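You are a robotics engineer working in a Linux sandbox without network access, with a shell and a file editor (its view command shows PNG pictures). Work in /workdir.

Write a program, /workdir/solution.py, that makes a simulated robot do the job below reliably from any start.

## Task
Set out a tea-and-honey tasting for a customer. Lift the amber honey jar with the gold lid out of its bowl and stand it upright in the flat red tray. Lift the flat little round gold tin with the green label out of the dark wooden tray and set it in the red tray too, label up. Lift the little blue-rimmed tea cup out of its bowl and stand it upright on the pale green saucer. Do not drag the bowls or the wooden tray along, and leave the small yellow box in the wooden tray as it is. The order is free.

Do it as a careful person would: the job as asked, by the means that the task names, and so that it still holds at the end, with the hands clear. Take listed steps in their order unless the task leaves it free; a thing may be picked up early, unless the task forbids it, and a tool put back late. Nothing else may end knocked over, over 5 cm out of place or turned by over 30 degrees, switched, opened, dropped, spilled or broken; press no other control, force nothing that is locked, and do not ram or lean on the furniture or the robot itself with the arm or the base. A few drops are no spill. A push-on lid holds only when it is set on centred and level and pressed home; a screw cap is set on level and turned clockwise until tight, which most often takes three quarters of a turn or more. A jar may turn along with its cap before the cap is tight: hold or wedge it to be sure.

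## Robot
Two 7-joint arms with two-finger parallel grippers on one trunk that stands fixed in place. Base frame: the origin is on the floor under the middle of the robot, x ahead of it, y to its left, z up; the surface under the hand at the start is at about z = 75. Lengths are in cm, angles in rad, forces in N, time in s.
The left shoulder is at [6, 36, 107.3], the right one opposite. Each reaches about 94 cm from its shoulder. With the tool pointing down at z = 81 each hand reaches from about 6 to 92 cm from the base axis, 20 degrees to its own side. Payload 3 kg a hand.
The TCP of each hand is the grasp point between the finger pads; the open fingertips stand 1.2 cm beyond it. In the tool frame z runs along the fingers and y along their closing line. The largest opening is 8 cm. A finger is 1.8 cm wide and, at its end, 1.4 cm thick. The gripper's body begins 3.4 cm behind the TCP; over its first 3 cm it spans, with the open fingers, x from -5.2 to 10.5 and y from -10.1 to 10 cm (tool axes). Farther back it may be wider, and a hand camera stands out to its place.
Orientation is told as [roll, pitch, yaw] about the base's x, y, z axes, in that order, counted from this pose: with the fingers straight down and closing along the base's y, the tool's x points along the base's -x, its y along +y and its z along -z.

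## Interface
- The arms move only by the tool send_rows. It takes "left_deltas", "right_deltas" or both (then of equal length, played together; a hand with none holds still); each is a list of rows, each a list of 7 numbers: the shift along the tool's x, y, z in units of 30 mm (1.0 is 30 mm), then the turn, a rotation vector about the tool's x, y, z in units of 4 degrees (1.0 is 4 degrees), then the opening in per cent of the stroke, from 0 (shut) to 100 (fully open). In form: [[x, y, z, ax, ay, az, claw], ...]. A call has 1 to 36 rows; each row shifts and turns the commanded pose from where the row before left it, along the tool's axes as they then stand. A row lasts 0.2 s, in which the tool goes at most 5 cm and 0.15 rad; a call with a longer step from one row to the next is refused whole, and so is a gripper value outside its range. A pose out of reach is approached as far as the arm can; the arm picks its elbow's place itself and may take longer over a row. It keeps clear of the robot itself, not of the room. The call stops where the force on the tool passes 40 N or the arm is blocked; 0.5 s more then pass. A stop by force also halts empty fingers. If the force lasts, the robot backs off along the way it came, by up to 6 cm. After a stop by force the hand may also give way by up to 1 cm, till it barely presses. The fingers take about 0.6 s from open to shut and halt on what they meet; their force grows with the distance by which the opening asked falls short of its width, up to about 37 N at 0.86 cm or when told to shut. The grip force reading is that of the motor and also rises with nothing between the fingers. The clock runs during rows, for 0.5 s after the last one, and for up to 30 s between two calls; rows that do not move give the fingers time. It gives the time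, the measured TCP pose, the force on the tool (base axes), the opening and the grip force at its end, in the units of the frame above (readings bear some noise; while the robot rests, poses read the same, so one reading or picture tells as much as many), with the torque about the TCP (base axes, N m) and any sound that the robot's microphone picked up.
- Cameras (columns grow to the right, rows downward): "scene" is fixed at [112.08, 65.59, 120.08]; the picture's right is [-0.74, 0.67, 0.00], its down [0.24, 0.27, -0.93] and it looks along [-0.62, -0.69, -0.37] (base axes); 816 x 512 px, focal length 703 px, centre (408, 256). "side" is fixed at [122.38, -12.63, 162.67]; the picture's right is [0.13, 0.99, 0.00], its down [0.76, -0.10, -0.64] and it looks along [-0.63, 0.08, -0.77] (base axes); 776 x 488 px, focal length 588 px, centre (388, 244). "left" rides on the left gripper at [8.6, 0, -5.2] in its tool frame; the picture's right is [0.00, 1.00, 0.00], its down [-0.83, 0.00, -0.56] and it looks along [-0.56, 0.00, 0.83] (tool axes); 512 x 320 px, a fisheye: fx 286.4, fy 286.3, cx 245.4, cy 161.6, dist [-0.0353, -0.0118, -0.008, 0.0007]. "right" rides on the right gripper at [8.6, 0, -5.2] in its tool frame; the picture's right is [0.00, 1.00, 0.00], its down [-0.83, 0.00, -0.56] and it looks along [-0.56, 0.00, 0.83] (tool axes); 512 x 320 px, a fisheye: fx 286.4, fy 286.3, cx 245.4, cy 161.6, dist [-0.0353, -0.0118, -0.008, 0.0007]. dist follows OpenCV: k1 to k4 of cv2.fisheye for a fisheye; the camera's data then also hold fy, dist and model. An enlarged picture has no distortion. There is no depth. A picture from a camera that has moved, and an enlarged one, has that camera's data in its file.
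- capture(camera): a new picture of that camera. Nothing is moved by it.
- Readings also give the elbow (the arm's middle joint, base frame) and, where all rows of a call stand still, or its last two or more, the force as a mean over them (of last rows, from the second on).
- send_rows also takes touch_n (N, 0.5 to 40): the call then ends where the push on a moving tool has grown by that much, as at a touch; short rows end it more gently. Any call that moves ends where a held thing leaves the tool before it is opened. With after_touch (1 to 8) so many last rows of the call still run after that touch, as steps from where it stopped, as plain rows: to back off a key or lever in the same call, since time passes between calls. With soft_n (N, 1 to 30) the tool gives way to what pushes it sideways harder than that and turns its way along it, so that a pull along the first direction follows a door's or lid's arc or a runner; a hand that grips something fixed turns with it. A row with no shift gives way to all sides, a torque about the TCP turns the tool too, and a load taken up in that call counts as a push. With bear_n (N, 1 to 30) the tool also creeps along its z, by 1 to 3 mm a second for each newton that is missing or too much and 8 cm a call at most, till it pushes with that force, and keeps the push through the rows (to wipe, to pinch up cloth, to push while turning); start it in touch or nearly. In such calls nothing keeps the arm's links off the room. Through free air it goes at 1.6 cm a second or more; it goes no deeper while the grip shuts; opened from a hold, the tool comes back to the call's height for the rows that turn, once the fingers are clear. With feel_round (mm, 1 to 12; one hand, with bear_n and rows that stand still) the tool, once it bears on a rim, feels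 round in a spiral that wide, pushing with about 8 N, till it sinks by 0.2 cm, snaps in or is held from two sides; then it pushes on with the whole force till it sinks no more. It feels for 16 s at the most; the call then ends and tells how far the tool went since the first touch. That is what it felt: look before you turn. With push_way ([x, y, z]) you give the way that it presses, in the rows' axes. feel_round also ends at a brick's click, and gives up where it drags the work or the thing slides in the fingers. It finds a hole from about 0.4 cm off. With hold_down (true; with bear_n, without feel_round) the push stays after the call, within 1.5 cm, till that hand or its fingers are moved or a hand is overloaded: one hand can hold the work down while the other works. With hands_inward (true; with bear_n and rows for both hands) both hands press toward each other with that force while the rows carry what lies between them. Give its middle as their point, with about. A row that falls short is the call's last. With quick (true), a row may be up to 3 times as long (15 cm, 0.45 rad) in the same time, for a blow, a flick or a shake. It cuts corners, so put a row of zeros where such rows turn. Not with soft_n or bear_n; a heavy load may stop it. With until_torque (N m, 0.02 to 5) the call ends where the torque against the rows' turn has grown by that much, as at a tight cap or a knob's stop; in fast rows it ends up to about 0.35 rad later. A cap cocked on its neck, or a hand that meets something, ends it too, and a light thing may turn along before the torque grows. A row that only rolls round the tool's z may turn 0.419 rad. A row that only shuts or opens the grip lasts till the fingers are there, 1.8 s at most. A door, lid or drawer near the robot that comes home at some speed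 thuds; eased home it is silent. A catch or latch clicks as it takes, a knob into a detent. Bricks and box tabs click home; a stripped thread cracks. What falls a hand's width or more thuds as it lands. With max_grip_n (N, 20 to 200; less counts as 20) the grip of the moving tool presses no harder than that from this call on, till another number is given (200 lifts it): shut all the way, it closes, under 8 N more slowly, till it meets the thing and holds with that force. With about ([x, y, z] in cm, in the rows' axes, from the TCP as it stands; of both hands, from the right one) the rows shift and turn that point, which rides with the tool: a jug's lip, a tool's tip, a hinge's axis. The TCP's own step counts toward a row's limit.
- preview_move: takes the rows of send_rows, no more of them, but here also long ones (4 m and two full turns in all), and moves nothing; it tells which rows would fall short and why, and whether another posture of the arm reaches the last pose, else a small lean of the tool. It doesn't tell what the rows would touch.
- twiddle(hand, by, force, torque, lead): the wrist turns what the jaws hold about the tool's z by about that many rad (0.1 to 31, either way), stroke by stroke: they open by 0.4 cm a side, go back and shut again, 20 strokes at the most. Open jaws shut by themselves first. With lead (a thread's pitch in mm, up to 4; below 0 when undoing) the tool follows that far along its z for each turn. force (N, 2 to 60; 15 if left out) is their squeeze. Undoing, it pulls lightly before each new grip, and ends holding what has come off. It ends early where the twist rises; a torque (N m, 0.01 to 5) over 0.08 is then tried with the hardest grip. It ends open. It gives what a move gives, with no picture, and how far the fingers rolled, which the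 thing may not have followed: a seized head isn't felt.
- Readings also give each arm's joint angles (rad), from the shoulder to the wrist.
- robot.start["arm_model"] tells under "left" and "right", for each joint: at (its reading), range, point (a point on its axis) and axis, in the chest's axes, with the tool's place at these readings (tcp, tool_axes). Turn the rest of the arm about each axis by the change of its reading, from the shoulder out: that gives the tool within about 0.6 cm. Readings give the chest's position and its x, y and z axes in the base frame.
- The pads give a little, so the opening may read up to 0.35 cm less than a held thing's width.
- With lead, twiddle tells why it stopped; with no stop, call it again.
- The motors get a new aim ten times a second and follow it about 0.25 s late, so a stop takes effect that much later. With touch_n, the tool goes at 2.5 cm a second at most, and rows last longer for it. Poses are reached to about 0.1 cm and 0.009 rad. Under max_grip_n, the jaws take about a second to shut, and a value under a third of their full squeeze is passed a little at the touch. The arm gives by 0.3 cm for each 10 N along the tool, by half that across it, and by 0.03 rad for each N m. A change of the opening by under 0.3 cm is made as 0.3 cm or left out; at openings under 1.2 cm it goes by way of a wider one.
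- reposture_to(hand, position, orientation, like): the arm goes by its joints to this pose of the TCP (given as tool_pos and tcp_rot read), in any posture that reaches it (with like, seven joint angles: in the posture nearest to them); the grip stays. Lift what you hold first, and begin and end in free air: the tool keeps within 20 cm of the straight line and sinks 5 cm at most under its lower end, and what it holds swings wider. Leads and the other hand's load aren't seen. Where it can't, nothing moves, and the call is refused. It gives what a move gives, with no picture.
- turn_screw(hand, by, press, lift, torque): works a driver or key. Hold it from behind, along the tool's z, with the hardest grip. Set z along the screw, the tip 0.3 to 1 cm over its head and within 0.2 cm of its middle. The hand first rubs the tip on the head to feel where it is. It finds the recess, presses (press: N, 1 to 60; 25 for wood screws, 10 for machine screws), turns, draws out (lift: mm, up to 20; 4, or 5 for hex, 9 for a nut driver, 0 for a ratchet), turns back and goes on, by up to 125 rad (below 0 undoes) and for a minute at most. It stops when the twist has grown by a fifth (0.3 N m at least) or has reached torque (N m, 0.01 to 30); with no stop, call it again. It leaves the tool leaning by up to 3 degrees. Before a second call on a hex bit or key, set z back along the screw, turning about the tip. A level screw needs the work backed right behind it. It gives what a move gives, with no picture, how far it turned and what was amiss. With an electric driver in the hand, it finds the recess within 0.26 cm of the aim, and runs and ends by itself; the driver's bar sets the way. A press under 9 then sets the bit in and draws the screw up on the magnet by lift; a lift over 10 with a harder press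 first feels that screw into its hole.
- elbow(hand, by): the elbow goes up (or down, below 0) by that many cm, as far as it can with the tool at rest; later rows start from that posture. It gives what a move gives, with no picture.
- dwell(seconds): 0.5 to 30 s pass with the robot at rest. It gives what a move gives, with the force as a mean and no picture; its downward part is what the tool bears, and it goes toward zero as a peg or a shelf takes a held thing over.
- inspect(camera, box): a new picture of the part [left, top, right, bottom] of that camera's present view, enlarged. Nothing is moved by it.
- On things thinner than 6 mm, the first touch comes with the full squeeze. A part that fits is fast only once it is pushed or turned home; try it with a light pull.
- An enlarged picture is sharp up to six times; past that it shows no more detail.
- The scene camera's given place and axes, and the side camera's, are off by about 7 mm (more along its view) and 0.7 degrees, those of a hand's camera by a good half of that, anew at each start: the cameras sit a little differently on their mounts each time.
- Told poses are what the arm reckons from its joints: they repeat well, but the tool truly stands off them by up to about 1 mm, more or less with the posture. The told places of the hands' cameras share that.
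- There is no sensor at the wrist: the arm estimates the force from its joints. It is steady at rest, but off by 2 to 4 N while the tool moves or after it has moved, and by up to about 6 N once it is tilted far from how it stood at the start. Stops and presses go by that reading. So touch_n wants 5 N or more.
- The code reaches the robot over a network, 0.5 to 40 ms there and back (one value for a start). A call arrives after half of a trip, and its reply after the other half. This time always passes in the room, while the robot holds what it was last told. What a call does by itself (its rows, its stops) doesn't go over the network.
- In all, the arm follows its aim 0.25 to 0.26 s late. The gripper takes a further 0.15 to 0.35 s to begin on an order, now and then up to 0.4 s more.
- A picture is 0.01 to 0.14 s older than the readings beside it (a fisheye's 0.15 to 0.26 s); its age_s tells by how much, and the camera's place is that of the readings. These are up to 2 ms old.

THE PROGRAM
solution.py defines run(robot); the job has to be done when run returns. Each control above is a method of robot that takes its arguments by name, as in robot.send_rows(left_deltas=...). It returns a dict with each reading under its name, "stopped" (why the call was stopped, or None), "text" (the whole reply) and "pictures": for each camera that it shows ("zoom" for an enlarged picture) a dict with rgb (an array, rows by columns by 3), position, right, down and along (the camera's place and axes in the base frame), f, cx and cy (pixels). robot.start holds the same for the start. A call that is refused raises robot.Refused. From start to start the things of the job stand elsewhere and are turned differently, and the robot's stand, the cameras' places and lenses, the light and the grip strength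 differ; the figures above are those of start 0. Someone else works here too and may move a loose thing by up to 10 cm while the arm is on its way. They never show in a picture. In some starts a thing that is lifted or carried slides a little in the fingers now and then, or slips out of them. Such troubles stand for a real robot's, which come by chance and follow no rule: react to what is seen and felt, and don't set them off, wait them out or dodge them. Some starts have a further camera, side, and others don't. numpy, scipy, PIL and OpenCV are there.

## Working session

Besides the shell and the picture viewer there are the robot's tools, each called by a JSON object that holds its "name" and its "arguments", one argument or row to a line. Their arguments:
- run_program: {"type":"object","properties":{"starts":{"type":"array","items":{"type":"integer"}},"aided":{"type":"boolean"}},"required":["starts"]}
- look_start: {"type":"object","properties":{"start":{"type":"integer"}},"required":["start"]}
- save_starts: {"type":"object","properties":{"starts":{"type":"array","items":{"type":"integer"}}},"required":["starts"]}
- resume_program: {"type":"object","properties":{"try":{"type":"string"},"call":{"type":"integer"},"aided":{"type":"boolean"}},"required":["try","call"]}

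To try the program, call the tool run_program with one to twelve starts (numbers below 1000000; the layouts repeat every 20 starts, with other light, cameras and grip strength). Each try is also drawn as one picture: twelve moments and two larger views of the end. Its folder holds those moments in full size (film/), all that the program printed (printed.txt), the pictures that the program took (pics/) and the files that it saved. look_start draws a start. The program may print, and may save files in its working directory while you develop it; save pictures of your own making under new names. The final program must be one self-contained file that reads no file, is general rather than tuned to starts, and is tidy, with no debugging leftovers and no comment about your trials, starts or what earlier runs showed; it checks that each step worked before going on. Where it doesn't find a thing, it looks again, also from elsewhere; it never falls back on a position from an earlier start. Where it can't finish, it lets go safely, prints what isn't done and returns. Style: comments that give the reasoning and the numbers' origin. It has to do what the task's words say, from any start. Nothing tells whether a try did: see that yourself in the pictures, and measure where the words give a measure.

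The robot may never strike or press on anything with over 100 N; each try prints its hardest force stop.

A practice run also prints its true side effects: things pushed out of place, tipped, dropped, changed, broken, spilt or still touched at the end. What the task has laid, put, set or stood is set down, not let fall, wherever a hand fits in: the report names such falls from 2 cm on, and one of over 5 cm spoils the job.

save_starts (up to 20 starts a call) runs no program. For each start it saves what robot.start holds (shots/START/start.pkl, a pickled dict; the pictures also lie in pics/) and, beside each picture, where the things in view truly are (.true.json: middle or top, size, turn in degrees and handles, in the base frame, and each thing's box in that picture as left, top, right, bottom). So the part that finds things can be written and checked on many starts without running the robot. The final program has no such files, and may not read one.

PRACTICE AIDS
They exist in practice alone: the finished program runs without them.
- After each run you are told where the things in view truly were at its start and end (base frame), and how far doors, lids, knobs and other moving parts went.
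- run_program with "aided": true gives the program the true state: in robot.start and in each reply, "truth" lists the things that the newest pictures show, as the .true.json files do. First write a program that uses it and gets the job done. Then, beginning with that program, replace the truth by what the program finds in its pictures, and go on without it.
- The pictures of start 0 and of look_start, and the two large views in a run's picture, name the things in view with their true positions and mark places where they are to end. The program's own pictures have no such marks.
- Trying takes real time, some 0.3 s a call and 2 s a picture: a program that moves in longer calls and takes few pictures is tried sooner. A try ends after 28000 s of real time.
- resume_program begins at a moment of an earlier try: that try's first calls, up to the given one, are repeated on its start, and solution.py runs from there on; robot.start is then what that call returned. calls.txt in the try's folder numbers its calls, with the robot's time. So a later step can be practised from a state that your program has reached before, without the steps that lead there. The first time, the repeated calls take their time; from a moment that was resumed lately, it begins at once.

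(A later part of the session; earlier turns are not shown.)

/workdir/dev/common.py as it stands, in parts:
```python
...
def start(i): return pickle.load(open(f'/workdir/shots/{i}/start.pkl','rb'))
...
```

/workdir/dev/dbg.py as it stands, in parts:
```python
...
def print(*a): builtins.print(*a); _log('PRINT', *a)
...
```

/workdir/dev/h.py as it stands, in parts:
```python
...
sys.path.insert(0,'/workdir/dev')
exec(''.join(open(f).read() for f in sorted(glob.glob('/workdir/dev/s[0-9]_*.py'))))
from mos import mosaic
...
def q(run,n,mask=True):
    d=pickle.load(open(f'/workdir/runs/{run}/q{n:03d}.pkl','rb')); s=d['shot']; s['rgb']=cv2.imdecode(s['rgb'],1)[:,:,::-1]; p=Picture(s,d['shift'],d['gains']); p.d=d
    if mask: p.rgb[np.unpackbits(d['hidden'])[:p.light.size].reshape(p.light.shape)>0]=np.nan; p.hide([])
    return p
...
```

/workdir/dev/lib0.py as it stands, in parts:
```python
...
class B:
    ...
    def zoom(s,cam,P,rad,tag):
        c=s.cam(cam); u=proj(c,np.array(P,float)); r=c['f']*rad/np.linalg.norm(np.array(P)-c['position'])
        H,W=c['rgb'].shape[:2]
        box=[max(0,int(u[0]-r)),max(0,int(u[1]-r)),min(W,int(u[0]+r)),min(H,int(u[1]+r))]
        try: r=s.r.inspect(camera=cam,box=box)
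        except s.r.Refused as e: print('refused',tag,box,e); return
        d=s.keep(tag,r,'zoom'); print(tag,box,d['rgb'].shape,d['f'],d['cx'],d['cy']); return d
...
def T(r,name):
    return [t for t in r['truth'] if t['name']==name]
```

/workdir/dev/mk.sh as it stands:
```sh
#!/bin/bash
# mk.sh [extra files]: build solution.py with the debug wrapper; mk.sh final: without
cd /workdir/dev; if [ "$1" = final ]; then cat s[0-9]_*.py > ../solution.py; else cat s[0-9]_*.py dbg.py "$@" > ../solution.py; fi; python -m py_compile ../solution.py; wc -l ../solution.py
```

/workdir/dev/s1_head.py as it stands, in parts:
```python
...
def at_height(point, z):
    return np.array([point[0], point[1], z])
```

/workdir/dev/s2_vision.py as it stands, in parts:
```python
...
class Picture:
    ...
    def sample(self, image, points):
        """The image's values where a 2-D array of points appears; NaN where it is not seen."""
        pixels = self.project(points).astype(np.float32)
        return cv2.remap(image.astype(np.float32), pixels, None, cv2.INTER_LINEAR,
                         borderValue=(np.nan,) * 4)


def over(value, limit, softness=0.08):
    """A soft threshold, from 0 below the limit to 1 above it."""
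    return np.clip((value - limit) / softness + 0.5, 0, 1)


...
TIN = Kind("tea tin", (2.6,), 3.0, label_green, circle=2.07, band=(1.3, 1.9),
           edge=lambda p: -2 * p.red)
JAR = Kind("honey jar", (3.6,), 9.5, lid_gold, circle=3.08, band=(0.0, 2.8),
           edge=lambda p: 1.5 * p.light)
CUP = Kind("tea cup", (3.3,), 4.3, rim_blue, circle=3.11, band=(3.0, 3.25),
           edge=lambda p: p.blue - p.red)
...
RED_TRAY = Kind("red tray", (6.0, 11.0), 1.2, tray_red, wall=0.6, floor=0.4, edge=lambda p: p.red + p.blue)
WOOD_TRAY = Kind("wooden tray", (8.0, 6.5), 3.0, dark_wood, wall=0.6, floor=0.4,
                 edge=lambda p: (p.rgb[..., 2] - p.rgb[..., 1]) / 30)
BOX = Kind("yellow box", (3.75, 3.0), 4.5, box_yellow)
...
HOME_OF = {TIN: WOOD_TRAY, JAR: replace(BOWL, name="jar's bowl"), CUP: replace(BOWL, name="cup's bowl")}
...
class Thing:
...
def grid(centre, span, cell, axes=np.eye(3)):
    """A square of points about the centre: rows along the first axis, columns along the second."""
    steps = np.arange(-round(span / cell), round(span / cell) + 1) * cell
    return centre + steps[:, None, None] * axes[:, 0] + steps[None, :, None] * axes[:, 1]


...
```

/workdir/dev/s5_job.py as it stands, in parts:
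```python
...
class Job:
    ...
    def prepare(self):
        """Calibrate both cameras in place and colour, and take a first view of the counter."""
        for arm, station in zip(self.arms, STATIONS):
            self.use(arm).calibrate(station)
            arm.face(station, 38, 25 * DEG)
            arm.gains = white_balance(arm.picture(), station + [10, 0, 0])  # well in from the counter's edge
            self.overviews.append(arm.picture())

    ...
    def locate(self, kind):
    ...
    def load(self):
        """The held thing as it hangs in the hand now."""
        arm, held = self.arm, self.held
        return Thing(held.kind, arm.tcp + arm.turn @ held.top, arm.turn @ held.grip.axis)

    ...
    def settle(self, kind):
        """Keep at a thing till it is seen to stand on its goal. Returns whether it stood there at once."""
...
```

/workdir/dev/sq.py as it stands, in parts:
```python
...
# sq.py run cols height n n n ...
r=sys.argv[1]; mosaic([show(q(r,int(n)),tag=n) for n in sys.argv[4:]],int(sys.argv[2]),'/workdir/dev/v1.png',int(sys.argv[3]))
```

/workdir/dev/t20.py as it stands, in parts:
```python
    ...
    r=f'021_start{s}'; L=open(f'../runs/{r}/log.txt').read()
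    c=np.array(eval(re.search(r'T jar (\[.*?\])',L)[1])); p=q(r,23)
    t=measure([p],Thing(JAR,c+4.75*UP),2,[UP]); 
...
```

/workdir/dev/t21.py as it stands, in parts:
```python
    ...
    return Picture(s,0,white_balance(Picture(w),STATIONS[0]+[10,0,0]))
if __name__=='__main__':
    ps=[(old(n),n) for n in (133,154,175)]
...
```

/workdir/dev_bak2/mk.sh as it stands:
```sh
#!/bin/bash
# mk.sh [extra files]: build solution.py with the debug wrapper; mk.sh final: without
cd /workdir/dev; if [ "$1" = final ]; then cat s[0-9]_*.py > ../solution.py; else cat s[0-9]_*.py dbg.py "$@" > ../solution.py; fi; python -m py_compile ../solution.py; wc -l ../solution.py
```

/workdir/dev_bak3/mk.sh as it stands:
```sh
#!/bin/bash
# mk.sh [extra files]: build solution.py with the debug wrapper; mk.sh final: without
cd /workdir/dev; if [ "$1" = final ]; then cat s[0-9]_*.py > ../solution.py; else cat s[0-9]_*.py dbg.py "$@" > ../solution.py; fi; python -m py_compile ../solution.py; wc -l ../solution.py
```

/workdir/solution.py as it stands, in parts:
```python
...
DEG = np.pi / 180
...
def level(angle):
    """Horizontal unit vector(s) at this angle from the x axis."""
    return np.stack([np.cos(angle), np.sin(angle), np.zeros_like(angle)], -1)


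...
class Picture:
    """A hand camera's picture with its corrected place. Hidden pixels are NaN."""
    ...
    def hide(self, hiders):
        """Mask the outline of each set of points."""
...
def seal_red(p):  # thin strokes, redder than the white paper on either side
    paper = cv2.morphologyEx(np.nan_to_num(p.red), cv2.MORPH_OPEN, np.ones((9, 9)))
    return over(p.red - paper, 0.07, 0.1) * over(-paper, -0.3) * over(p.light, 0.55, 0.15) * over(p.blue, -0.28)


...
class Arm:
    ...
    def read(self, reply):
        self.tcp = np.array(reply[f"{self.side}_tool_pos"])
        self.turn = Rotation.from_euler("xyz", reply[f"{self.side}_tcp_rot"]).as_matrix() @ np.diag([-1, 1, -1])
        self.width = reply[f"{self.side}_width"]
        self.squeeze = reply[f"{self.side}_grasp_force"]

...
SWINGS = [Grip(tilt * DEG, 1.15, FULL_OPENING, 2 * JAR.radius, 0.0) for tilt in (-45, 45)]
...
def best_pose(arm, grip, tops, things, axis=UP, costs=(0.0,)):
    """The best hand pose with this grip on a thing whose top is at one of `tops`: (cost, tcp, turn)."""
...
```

```bash
cd /workdir
tail -6 runs/043_start27181/calls.txt
cat > dev/x_resume2.py <<'EOF'
# dev test: go on from a resumed moment in which the jar has just fallen
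_run2 = run
def run(robot):
    s0 = pickle.load(open('/workdir/shots/0/start.pkl', 'rb'))
    robot.start.setdefault('arm_model', s0['arm_model']); robot.start.setdefault('pictures', {})
    for h in ('left', 'right'): robot.start['pictures'][h] = robot.capture(camera=h)['pictures'][h]
    _run2(robot)
def _r(s):
    at = s.arms[0].tcp + [0, -3, 0]
    s0 = pickle.load(open('/workdir/shots/0/start.pkl', 'rb'))
    for h in ('left', 'right'):
        for k in ('tool_pos', 'tcp_rot', 'joint angles'): s.arms[0].robot.start[f'{h}_{k}'] = s0[f'{h}_{k}']
    s.prepare(); s.locate(CUP); red = s.locate(RED_TRAY); s.locate(TIN); s.done |= {TIN, CUP}; s.lifted |= {TIN, JAR}; s.dropped |= {JAR}
    s.things[WOOD_TRAY] = Thing(WOOD_TRAY, np.array([74, 22.3, 78]))
    s.things[BOX] = Thing(BOX, np.array([77.3, 22.3, 79.9]))
    s.things[HOME_OF[JAR]] = Thing(HOME_OF[JAR], np.array([74, 39.3, 80.9]))
    s.things[JAR] = Thing(JAR, at_height(at, 85))
    s.settle(JAR)
Job.run = _r
EOF
dev/mk.sh x_resume2.py; cat dev/lg2.sh
```

```text
78 117.1 s capture
79 117.2 s capture
80 119.9 s send_rows
81 121.2 s send_rows
82 127.7 s dwell
83 127.8 s capture
1437 ../solution.py
#!/bin/bash
bash /workdir/dev/lg.sh $1 ${2:-150} | uniq -c | sed 's/^ *1 //' | tail -n +10 | grep -v "^share\|^let_go\|examine.*red tray\|examine.*wooden tray"
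```

{"name": "resume_program", "arguments": {
  "try": "043_start27181",
  "call": 82,
  "aided": true
}}

```text
start 27181: the program ran to its end; ended at 210 s after 63 calls; force stops 0; side effects: farm honey tipped; picture: runs/055_start27181/film.png
truly, at the start (base frame, cm): honey jar middle [74.0, 39.3, 81.6], turned -90.0 degrees; void card tray bed top [74.0, 0.0, 75.4], turned -90.0 degrees; sample tea tin middle [70.0, 22.3, 76.9], turned -90.0 degrees; tea cup middle [71.0, -20.7, 77.8], turned -90.0 degrees; saucer middle [70.6, -54.7, 75.6], turned -80.0 degrees; tea sample box middle [77.3, 22.3, 77.6], turned -90.0 degrees; tea bowl middle [71.0, -20.7, 77.9], turned -90.0 degrees; void card tray middle [74.0, 0.0, 75.6], turned -90.0 degrees
truly, at the end (base frame, cm): honey jar middle [64.1, 35.9, 78.6], turned -177.0 degrees; void card tray bed top [74.0, 0.0, 75.4], turned -90.0 degrees; sample tea tin middle [74.3, -3.1, 76.9], turned -112.0 degrees; tea cup middle [71.0, -20.7, 77.8], turned -90.0 degrees; saucer middle [70.6, -54.7, 75.6], turned -80.0 degrees; tea sample box middle [77.3, 22.3, 77.6], turned -90.0 degrees; tin tray middle [74.0, 22.3, 76.5], turned -90.0 degrees; open gift box front flap middle [96.2, 17.0, 91.2], turned to 100.0 degrees (shut 0.0, open 170.0); tea bowl middle [75.8, 42.2, 77.9], turned -119.0 degrees; void card tray middle [74.0, 0.0, 75.6], turned -90.0 degrees; tea box sleeve middle [92.0, 40.0, 75.1], turned -92.0 degrees; open gift box middle [103.0, 17.0, 81.5], turned -90.0 degrees; open gift box rear flap middle [109.8, 17.0, 91.2], turned to 100.0 degrees (shut 0.0, open 170.0); tea box sleeve middle [99.5, 39.6, 75.1], turned -92.0 degrees; tea carton middle [93.0, -6.0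, 77.5], turned -97.0 degrees; tea box sleeve middle [107.0, 39.2, 75.1], turned -90.0 degrees
truly, parts that move: open gift box front flap turns from 0 (shut) to 170 (open) degrees: 100 at the start, 100 to 100 on the way, 100 at the end; open gift box rear flap turns from 0 (shut) to 170 (open) degrees: 100 at the start, 100 to 100 on the way, 100 at the end; air conditioner remote minus key slides from 0 (shut) to 2 (open) mm: -0 at the start, -0 to -0 on the way, -0 at the end; tea scale tare key slides from 0 (shut) to 2 (open) mm: -0 at the start, -0 to -0 on the way, -0 at the end; air conditioner remote plus key slides from 0 (shut) to 2 (open) mm: -0 at the start, -0 to -0 on the way, -0 at the end
Leaving the honey jar for now, as no grip fits the honey jar.
Not done: the honey jar does not stand on the red tray.
```

{"name": "resume_program", "arguments": {
  "try": "044_start27181",
  "call": 82,
  "aided": true
}}

```text
start 27181: the program ran to its end; ended at 228 s after 72 calls; force stops 0; side effects: none; picture: runs/056_start27181/film.png
truly, at the start (base frame, cm): honey jar middle [74.0, 39.3, 81.6], turned -90.0 degrees; void card tray bed top [74.0, 0.0, 75.4], turned -90.0 degrees; sample tea tin middle [70.0, 22.3, 76.9], turned -90.0 degrees; tea cup middle [71.0, -20.7, 77.8], turned -90.0 degrees; saucer middle [70.6, -54.7, 75.6], turned -80.0 degrees; tea sample box middle [77.3, 22.3, 77.6], turned -90.0 degrees; tea bowl middle [71.0, -20.7, 77.9], turned -90.0 degrees; void card tray middle [74.0, 0.0, 75.6], turned -90.0 degrees
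truly, at the end (base frame, cm): honey jar middle [74.0, 5.4, 80.1], turned -111.0 degrees; void card tray bed top [74.0, 0.0, 75.4], turned -90.0 degrees; sample tea tin middle [74.3, -3.1, 76.9], turned -112.0 degrees; tea cup middle [71.0, -20.7, 77.8], turned -90.0 degrees; saucer middle [70.6, -54.7, 75.6], turned -80.0 degrees; tea sample box middle [78.0, 22.1, 77.6], turned -90.0 degrees; open gift box front flap middle [96.2, 17.0, 91.2], turned to 100.0 degrees (shut 0.0, open 170.0); void card tray middle [74.0, 0.0, 75.6], turned -90.0 degrees; tea carton middle [93.0, -6.0, 77.5], turned -97.0 degrees; tin tray middle [74.1, 22.3, 76.5], turned -90.0 degrees; tea bowl middle [71.0, -20.7, 77.9], turned -90.0 degrees; open gift box middle [103.0, 17.0, 81.5], turned -90.0 degrees; open gift box rear flap middle [109.8, 17.0, 91.2], turned to 100.0 degrees (shut 0.0, open 170.0); tea carton middle [105.0, -6.0, 77.5], turned -94.0 degrees; tea bowl middle [74.0, 39.3, 77.9], turned -90.0 degrees; bamboo tea scoop middle [100.0, -23.0, 76.0], turned -90.0 degrees
truly, parts that move: open gift box front flap turns from 0 (shut) to 170 (open) degrees: 100 at the start, 100 to 100 on the way, 100 at the end; open gift box rear flap turns from 0 (shut) to 170 (open) degrees: 100 at the start, 100 to 100 on the way, 100 at the end; air conditioner remote minus key slides from 0 (shut) to 2 (open) mm: -0 at the start, -0 to -0 on the way, -0 at the end; tea scale tare key slides from 0 (shut) to 2 (open) mm: -0 at the start, -0 to -0 on the way, -0 at the end; air conditioner remote plus key slides from 0 (shut) to 2 (open) mm: -0 at the start, -0 to -0 on the way, -0 at the end
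```

{"name": "resume_program", "arguments": {
  "try": "046_start27181",
  "call": 82,
  "aided": true
}}

```text
start 27181: the program ran to its end; ended at 303 s after 128 calls; force stops 0; side effects: farm honey tipped; picture: runs/057_start27181/film.png
truly, at the start (base frame, cm): honey jar middle [74.0, 39.3, 81.6], turned -90.0 degrees; void card tray bed top [74.0, 0.0, 75.4], turned -90.0 degrees; sample tea tin middle [70.0, 22.3, 76.9], turned -90.0 degrees; tea cup middle [71.0, -20.7, 77.8], turned -90.0 degrees; saucer middle [70.6, -54.7, 75.6], turned -80.0 degrees; tea sample box middle [77.3, 22.3, 77.6], turned -90.0 degrees; tea bowl middle [71.0, -20.7, 77.9], turned -90.0 degrees; void card tray middle [74.0, 0.0, 75.6], turned -90.0 degrees
truly, at the end (base frame, cm): honey jar middle [72.8, 4.8, 78.9], turned -166.0 degrees; void card tray bed top [73.8, -0.7, 75.4], turned -87.0 degrees; sample tea tin middle [74.2, -3.6, 76.9], turned -109.0 degrees; tea cup middle [71.0, -20.7, 77.8], turned -90.0 degrees; saucer middle [70.6, -54.7, 75.6], turned -80.0 degrees; tea sample box middle [77.3, 22.3, 77.6], turned -90.0 degrees; tin tray middle [74.0, 22.3, 76.5], turned -90.0 degrees; open gift box front flap middle [96.2, 17.0, 91.2], turned to 100.0 degrees (shut 0.0, open 170.0); tea bowl middle [74.0, 39.3, 77.9], turned -90.0 degrees; void card tray middle [73.8, -0.7, 75.6], turned -87.0 degrees; tea box sleeve middle [92.0, 40.0, 75.1], turned -92.0 degrees; open gift box middle [103.0, 17.0, 81.5], turned -90.0 degrees; open gift box rear flap middle [109.8, 17.0, 91.2], turned to 100.0 degrees (shut 0.0, open 170.0); tea box sleeve middle [99.5, 39.6, 75.1], turned -92.0 degrees; tea carton middle [93.0,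 -6.0, 77.5], turned -97.0 degrees; tea box sleeve middle [107.0, 39.2, 75.1], turned -90.0 degrees
truly, parts that move: open gift box front flap turns from 0 (shut) to 170 (open) degrees: 100 at the start, 100 to 100 on the way, 100 at the end; open gift box rear flap turns from 0 (shut) to 170 (open) degrees: 100 at the start, 100 to 100 on the way, 100 at the end; air conditioner remote minus key slides from 0 (shut) to 2 (open) mm: -0 at the start, -0 to -0 on the way, -0 at the end; tea scale tare key slides from 0 (shut) to 2 (open) mm: -0 at the start, -0 to -0 on the way, -0 at the end; air conditioner remote plus key slides from 0 (shut) to 2 (open) mm: -0 at the start, -0 to -0 on the way, -0 at the end
Leaving the honey jar for now, as no grip fits the honey jar.
Not done: the honey jar does not stand on the red tray.
```

```bash
cd /workdir; for r in 055 057; do echo == $r; grep -v "^    [lr] t\|^    pic\|share\|camera_error\|find_patch" runs/${r}_start27181/log.txt | cut -c1-260 | tail -22; done; python - <<'EOF'
import glob
from PIL import Image
ims=[]
for r in ('055','057'):
    f=sorted(glob.glob(f'/workdir/runs/{r}_start27181/film/*.png'))[-1]
    ims.append(Image.open(f).convert('RGB'))
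    print(f, ims[-1].size)
    p=sorted(glob.glob(f'/workdir/runs/{r}_start27181/pics/*zoom.png'),key=lambda f:int(f.split('/')[-1].split('_')[0]))
    print(len(p))
    ims+= [Image.open(x).convert('RGB') for x in p[-3:-1]]
S=Image.new('RGB',(1100,600))
for k in range(2):
    S.paste(ims[3*k].resize((480,300)),(0,300*k))
    for j in (1,2): S.paste(ims[3*k+j].resize((300,300)),(180+305*j,300*k))
S.save('/workdir/dev/v_lying2.png')
EOF
```

```text
== 055
      T wood [74.0, 22.3, 76.5] tilt 0 z [75.0, 78.0] yaw -90.0
      T bowlL [75.8, 42.2, 77.9] tilt 0 z [75.0, 80.9] yaw -119.0
      T red [74.0, 0.0, 75.6] tilt 0 z [75.0, 76.2] yaw -90.0
      T bowlR [71.0, -20.7, 77.9] tilt 0 z [75.0, 80.9] yaw -90.0
hints  tea cup -> [<tea cup [ 71.23 -20.6   79.7 ] lean 0@0 yaw 0>] (0.6s)
examine_round  <tea cup [ 71.23 -20.6   79.7 ] lean 0@0 yaw 0> -> <tea cup [ 71.21 -20.67  80.03] lean 0@0 yaw 0> (2.1s)
hints  red tray -> [<red tray [74.24  0.12 76.2 ] lean 0@0 yaw 0>] (0.5s)
examine_flat  <red tray [74.24  0.12 76.2 ] lean 0@0 yaw 0> -> <red tray [74.18  0.12 76.2 ] lean 0@0 yaw 0> (0.3s)
hints  tea tin -> [<tea tin [74.4  -2.84 78.4 ] lean 0@0 yaw 0>] (0.5s)
examine_round  <tea tin [74.4  -2.84 78.4 ] lean 0@0 yaw 0> -> <tea tin [74.44 -3.07 78.35] lean 0@0 yaw 0> (2.1s)
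settle  honey jar
examine_flat  <red tray [74.18  0.12 76.2 ] lean 0@0 yaw 0> -> <red tray [74.18  0.09 76.2 ] lean 0@0 yaw 0> (0.3s)
examine_round  <honey jar [68.53 25.87 85.  ] lean 0@0 yaw 0> -> None (2.8s)
hints  honey jar -> [<honey jar [78.47 22.02 86.4 ] lean 0@0 yaw 0> <honey jar [74.47 -3.26 86.4 ] lean 0@0 yaw 0> <honey jar [73.99 30.5  84.9 ] lean 0@0 yaw 0>] (0.3s)
examine_round  <honey jar [78.47 22.02 86.4 ] lean 0@0 yaw 0> -> None (3.2s)
examine_round  <honey jar [73.99 30.5  84.9 ] lean 0@0 yaw 0> -> None (3.6s)
examine_round  <tea tin [74.44 -3.07 78.35] lean 0@0 yaw 0> -> <tea tin [74.34 -3.04 78.23] lean 0@0 yaw 0> (1.8s)
examine_flat  <wooden tray [74.  22.3 78. ] lean 0@0 yaw 0> -> <wooden tray [74.16 22.36 78.  ] lean 0@0 yaw -0> (0.2s)
plan  <honey jar [63.84 40.73 78.71] lean 90@93 yaw 0> -> None (0.0s)
plan  <honey jar [63.84 40.73 78.71] lean 90@93 yaw 0> -> None (0.0s)
PRINT Leaving the honey jar for now, as no grip fits the honey jar.
PRINT Not done: the honey jar does not stand on the red tray.
== 057
settle  honey jar
examine_flat  <red tray [73.93 -0.6  76.2 ] lean 0@0 yaw 3> -> <red tray [73.92 -0.59 76.2 ] lean 0@0 yaw 3> (0.3s)
examine_round  <honey jar [68.55 12.54 85.  ] lean 0@0 yaw 0> -> None (3.3s)
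hints  honey jar -> [<honey jar [78.33 18.53 86.4 ] lean 0@0 yaw 0> <honey jar [74.97 27.33 84.9 ] lean 0@0 yaw 0> <honey jar [74.33 -8.83 86.4 ] lean 0@0 yaw 0>] (0.3s)
examine_round  <honey jar [78.33 18.53 86.4 ] lean 0@0 yaw 0> -> None (3.3s)
hints  honey jar -> [<honey jar [89.29 -9.81 84.9 ] lean 0@0 yaw 0> <honey jar [76.33 22.35 86.4 ] lean 0@0 yaw 0> <honey jar [61.13 26.51 84.9 ] lean 0@0 yaw 0>] (0.3s)
examine_round  <honey jar [76.33 22.35 86.4 ] lean 0@0 yaw 0> -> None (2.9s)
examine_round  <honey jar [61.13 26.51 84.9 ] lean 0@0 yaw 0> -> None (2.5s)
examine_round  <honey jar [68.55 12.54 85.  ] lean 0@0 yaw 0> -> None (3.2s)
hints  honey jar -> [<honey jar [73.29 21.04 84.9 ] lean 0@0 yaw 0> <honey jar [65.61 -6.16 86.4 ] lean 0@0 yaw 0> <honey jar [66.89 31.12 86.4 ] lean 0@0 yaw 0>] (0.3s)
examine_round  <honey jar [73.29 21.04 84.9 ] lean 0@0 yaw 0> -> None (2.8s)
examine_round  <honey jar [68.55 12.54 85.  ] lean 0@0 yaw 0> -> None (2.7s)
hints  honey jar -> [<honey jar [74.47 16.98 86.4 ] lean 0@0 yaw 0> <honey jar [69.99 23.86 86.4 ] lean 0@0 yaw 0> <honey jar [ 85.83 -11.98  84.9 ] lean 0@0 yaw 0>] (0.3s)
examine_round  <honey jar [74.47 16.98 86.4 ] lean 0@0 yaw 0> -> None (2.9s)
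examine_round  <honey jar [69.99 23.86 86.4 ] lean 0@0 yaw 0> -> None (3.1s)
examine_round  <honey jar [68.55 12.54 85.  ] lean 0@0 yaw 0> -> None (2.7s)
examine_round  <tea tin [74.18 -3.64 78.25] lean 0@0 yaw 0> -> <tea tin [74.22 -3.62 78.33] lean 0@0 yaw 0> (2.0s)
examine_flat  <wooden tray [74.  22.3 78. ] lean 0@0 yaw 0> -> <wooden tray [74.14 22.4  78.  ] lean 0@0 yaw 0> (0.3s)
plan  <honey jar [74.12 -0.02 78.92] lean 91@-75 yaw 0> -> None (0.0s)
plan  <honey jar [74.12 -0.02 78.92] lean 91@-75 yaw 0> -> None (0.0s)
PRINT Leaving the honey jar for now, as no grip fits the honey jar.
PRINT Not done: the honey jar does not stand on the red tray.
/workdir/runs/055_start27181/film/11_210s.png (640, 400)
13
/workdir/runs/057_start27181/film/11_303s.png (640, 400)
31
```

View /workdir/dev/v_lying2.png

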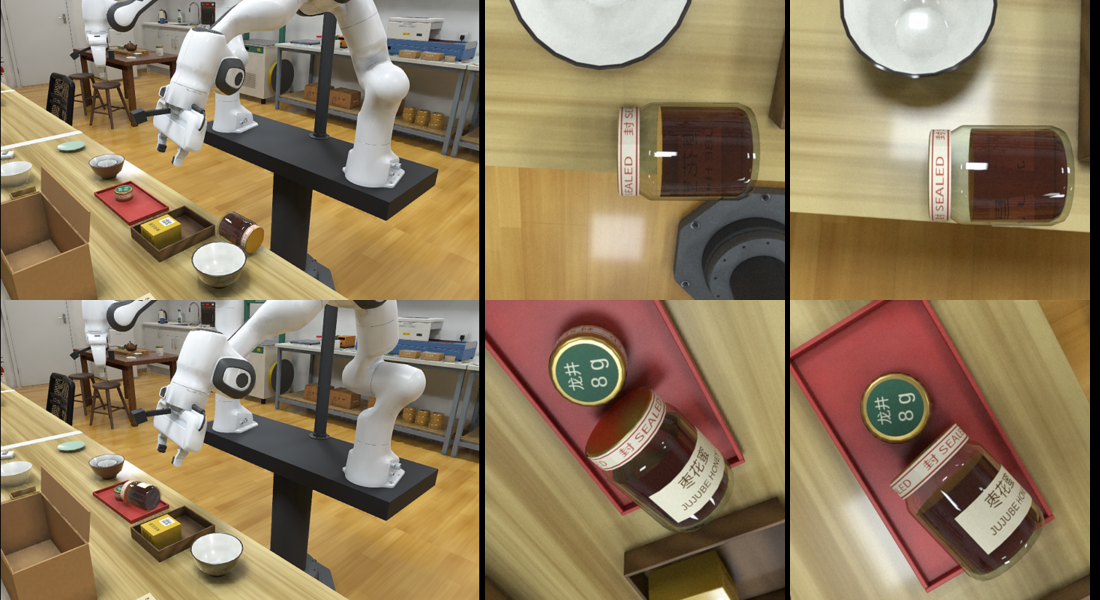

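```bash
cd /workdir; rm -rf dev_bak4; mkdir dev_bak4; cp dev/s[0-9]_*.py dev_bak4/; cp dev/final_036.py solution.py; cat dev/h.py; cat > dev/t30.py <<'EOF'
import sys,pickle,glob,re
sys.path.insert(0,'/workdir/dev')
exec(''.join(open(f).read() for f in sorted(glob.glob('/workdir/dev/s[0-9]_*.py'))))
np.set_printoptions(precision=2,suppress=True)
def load(run,n):
    d=pickle.load(open(f'/workdir/runs/{run}/q{n:03d}.pkl','rb')); s=dict(d['shot']); s['rgb']=cv2.imdecode(s['rgb'],1)[:,:,::-1]
    p=Picture(s,d['shift'],d['gains']); h=np.unpackbits(d['hidden'])[:p.light.size].reshape(p.light.shape)>0
    p.rgb[h]=np.nan; p.hide([]); return p
class R: start=pickle.load(open('/workdir/shots/0/start.pkl','rb'))
arms=[Arm(R,'left'),Arm(R,'right')]
things=[Thing(WOOD_TRAY,np.array([74,22.3,78])),Thing(BOX,np.array([77.3,22.3,79.9])),Thing(HOME_OF[JAR],np.array([74,39.3,80.9])),Thing(RED_TRAY,np.array([74,-.3,76.2])),Thing(TIN,np.array([74.2,-3.6,78.4]))]
if __name__=='__main__':
    for top,a in (([63.84,40.73,78.71],93),([74.12,-.02,78.92],-75)):
        for drop in [None]+things:
            print(top, 'without', drop and drop.kind.name, [round(float(best_pose(arms[0],g,np.array(top),[t for t in things if t is not drop],level(a*DEG))[0]),1) for g in SWINGS])
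    from PIL import Image
    S=Image.new('RGB',(1200,400))
    L=open('/workdir/runs/057_start27181/log.txt').read(); L=L[L.index('settle'):]
    ns=[int(x) for x in re.findall(r'pic (\d+) zoom',L)][:6]; print(ns)
    for i,n in enumerate(ns):
        p=load('057_start27181',n)
        S.paste(Image.fromarray(np.nan_to_num(p.rgb).clip(0,255).astype('uint8')).resize((200,200)),(200*i,0))
        S.paste(Image.fromarray((255*np.nan_to_num(seal_red(p))).astype('uint8')).resize((200,200)),(200*i,200))
    S.save('/workdir/dev/v1.png')
EOF
python dev/t30.py
```

```text
import sys,glob,pickle,time
sys.path.insert(0,'/workdir/dev')
exec(''.join(open(f).read() for f in sorted(glob.glob('/workdir/dev/s[0-9]_*.py'))))
from mos import mosaic
from lib0 import ori
NAME={TIN:'sample tea tin',JAR:'honey jar',CUP:'tea cup',BOWL:'tea bowl',SAUCER:'saucer',RED_TRAY:'void card tray',WOOD_TRAY:'tin tray',BOX:'tea sample box'}
def raw(run,tag): return pickle.load(open(f'{run}/p_{tag}.pkl','rb'))
def pose(d,h): return np.array(d['read'][h+'_tool_pos']),ori(*d['read'][h+'_tcp_rot'])
_cal={}
def cal(run,h):
    if (run,h) not in _cal:
        for t in('pads0_','pads1_'):
            try: d=raw(run,t+h)
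            except FileNotFoundError: break
            e=camera_error(Picture(d),*pose(d,h))
            if e is not None: break
        p=Picture(raw(run,'survey_'+h)); g=COUNTER_RGB/(np.nanmedian(p.sample(p.rgb,grid(np.array([78,p.place[1],75]),12,.5,np.diag([1,2,1]))),(0,1))-4)
        _cal[run,h]=e,g
    return _cal[run,h]
def pic(run,tag,held=None):
    h='right' if 'cup' in tag or 'right' in tag else 'left'; d=raw(run,tag); e,g=cal(run,h); p,R=pose(d,h); w=d['read'][h+'_width']/2
    if e is None: e=np.zeros(3)
    hid=[np.array([[x,s*(w+y),z] for x in(-1.2,1.2) for y,z in((-.2,1.4),(1.6,1.4),(-.2,-1),(3,-2),(3,-3.4),(1,-3.4))])@R.T+p for s in(-1,1)]
    if held:
        c=true(d,held)[0]; hid.append(np.concatenate([c+level(np.arange(0,6.3,.3))*(held.radius+.3)-k*UP for k in(0,held.height)]))
    P=Picture(d,R@e,g,hid); P.d=d; return P
def true(d,kind): return [np.r_[t['centre'][:2],t['foot_top_z'][1]] for t in d['truth'] if t['name']==NAME[kind]]
def q(run,n,mask=True):
    d=pickle.load(open(f'/workdir/runs/{run}/q{n:03d}.pkl','rb')); s=d['shot']; s['rgb']=cv2.imdecode(s['rgb'],1)[:,:,::-1]; p=Picture(s,d['shift'],d['gains']); p.d=d
    if mask: p.rgb[np.unpackbits(d['hidden'])[:p.light.size].reshape(p.light.shape)>0]=np.nan; p.hide([])
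    return p
def show(p,things=(),tag=''):
    im=p.shot['rgb'][:,:,::-1].copy(); m=np.isnan(p.light); im[m]=im[m]*.6+np.array([100,0,100])*.8
    for t in things:
        if t is None: continue
        if len(t.kind.half)==1: P=np.r_[t.hull(),t.top+t.kind.circle*level(np.arange(0,6.28,.15))@tipped(t.axis).T]
        else: G=grid(t.top,14,.2).reshape(-1,3); P=G[abs(t.outside(G))<.1]
        for u in p.project(P): cv2.circle(im,(int(u[0]),int(u[1])),1,(0,0,255),-1)
    cv2.putText(im,str(tag),(4,18),0,.6,(0,255,0),2); return im
[63.84, 40.73, 78.71] without None [inf, inf]
[63.84, 40.73, 78.71] without wooden tray [inf, inf]
[63.84, 40.73, 78.71] without yellow box [inf, inf]
[63.84, 40.73, 78.71] without jar's bowl [2.4, inf]
[63.84, 40.73, 78.71] without red tray [inf, inf]
[63.84, 40.73, 78.71] without tea tin [inf, inf]
[74.12, -0.02, 78.92] without None [inf, inf]
[74.12, -0.02, 78.92] without wooden tray [inf, inf]
[74.12, -0.02, 78.92] without yellow box [inf, inf]
[74.12, -0.02, 78.92] without jar's bowl [inf, inf]
[74.12, -0.02, 78.92] without red tray [inf, inf]
[74.12, -0.02, 78.92] without tea tin [inf, inf]
[11, 12, 13, 15, 16, 18]
```

View /workdir/dev/v1.png

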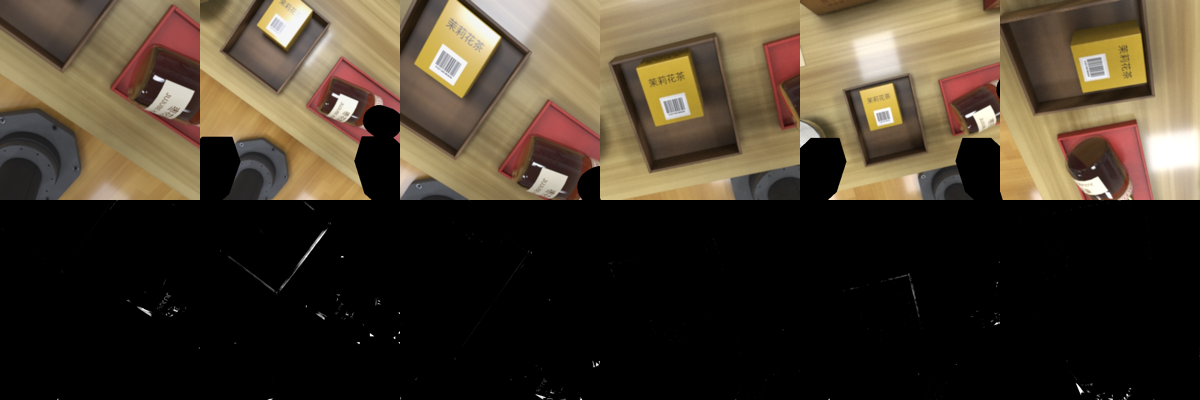

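```bash
cd /workdir
cat > dev/t31.py <<'EOF'
from h import *
import re
from PIL import Image
np.set_printoptions(precision=2,suppress=True)
def amber(p): return over(-p.light,-0.5,0.15)*over(p.red,0.35,0.15)
sel=[]
for run in ('034_start999019','035_start12','055_start27181','057_start27181'):
    L=open(f'/workdir/runs/{run}/log.txt').read(); jar=np.array(eval(re.search(r'T jar (\[.*?\])',L).group(1))); L=L[L.index('settle'):L.index('plan ')]
    ns=[int(x) for x in re.findall(r'pic (\d+)',L)]
    sel+=[(run,n,jar) for n in (ns[0],ns[2],ns[-1])]
for run in sorted(glob.glob('/workdir/runs/021_*'))[:6]:
    L=open(run+'/log.txt').read(); jar=np.array(eval(re.search(r'T jar (\[.*?\])',L).group(1)))
    sel.append((run.split('/')[-1],[int(x) for x in re.findall(r'pic (\d+) \n',L)][1],jar))
S=Image.new('RGB',(1200,750))
for i,(run,n,jar) in enumerate(sel):
    p=q(run,n); v=p.sample(np.dstack([p.light,p.red,p.blue]),grid(jar,2.4,.3)).reshape(-1,3); v=v[v[:,0]<.6]
    print(run,n,len(v),np.quantile(v,[.25,.5,.75],axis=0).T.ravel() if len(v) else '')
    x,y=200*(i%6),250*(i//6)
    S.paste(Image.fromarray(np.nan_to_num(p.rgb).clip(0,255).astype('uint8')).resize((200,125)),(x,y))
    S.paste(Image.fromarray((255*np.nan_to_num(amber(p))).astype('uint8')).resize((200,125)),(x,y+125))
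S.save('/workdir/dev/v1.png')
EOF
cd dev; python t31.py
```

```text
034_start999019 10 67 [ 0.53  0.53  0.53  0.44  0.46  0.49 -0.89 -0.88 -0.84]
034_start999019 12 197 [ 0.31  0.34  0.4   0.21  0.26  0.32 -0.19 -0.15 -0.08]
034_start999019 16 0 
035_start12 10 0 
035_start12 12 273 [ 0.27  0.3   0.34  0.38  0.44  0.49 -0.22 -0.2  -0.15]
035_start12 28 0 
055_start27181 10 0 
055_start27181 12 271 [ 0.31  0.33  0.37  0.39  0.45  0.49 -0.23 -0.17 -0.13]
055_start27181 21 0 
057_start27181 10 154 [ 0.31  0.34  0.38  0.41  0.47  0.55 -0.13 -0.07 -0.03]
057_start27181 12 127 [ 0.33  0.35  0.39  0.38  0.47  0.53 -0.13 -0.07 -0.05]
057_start27181 42 0 
021_start1 3 107 [ 0.3   0.33  0.37  0.32  0.36  0.4  -0.35 -0.23 -0.18]
021_start12 3 66 [ 0.3   0.33  0.41  0.23  0.26  0.3  -0.31 -0.25 -0.17]
021_start17 3 64 [ 0.36  0.41  0.47  0.25  0.29  0.32 -0.36 -0.26 -0.17]
021_start33 3 50 [ 0.31  0.35  0.44  0.26  0.29  0.4  -0.32 -0.22 -0.18]
021_start34 3 109 [ 0.3   0.35  0.42  0.28  0.32  0.38 -0.36 -0.24 -0.15]
021_start35 3 69 [ 0.36  0.4   0.49  0.27  0.33  0.37 -0.41 -0.3  -0.18]
```

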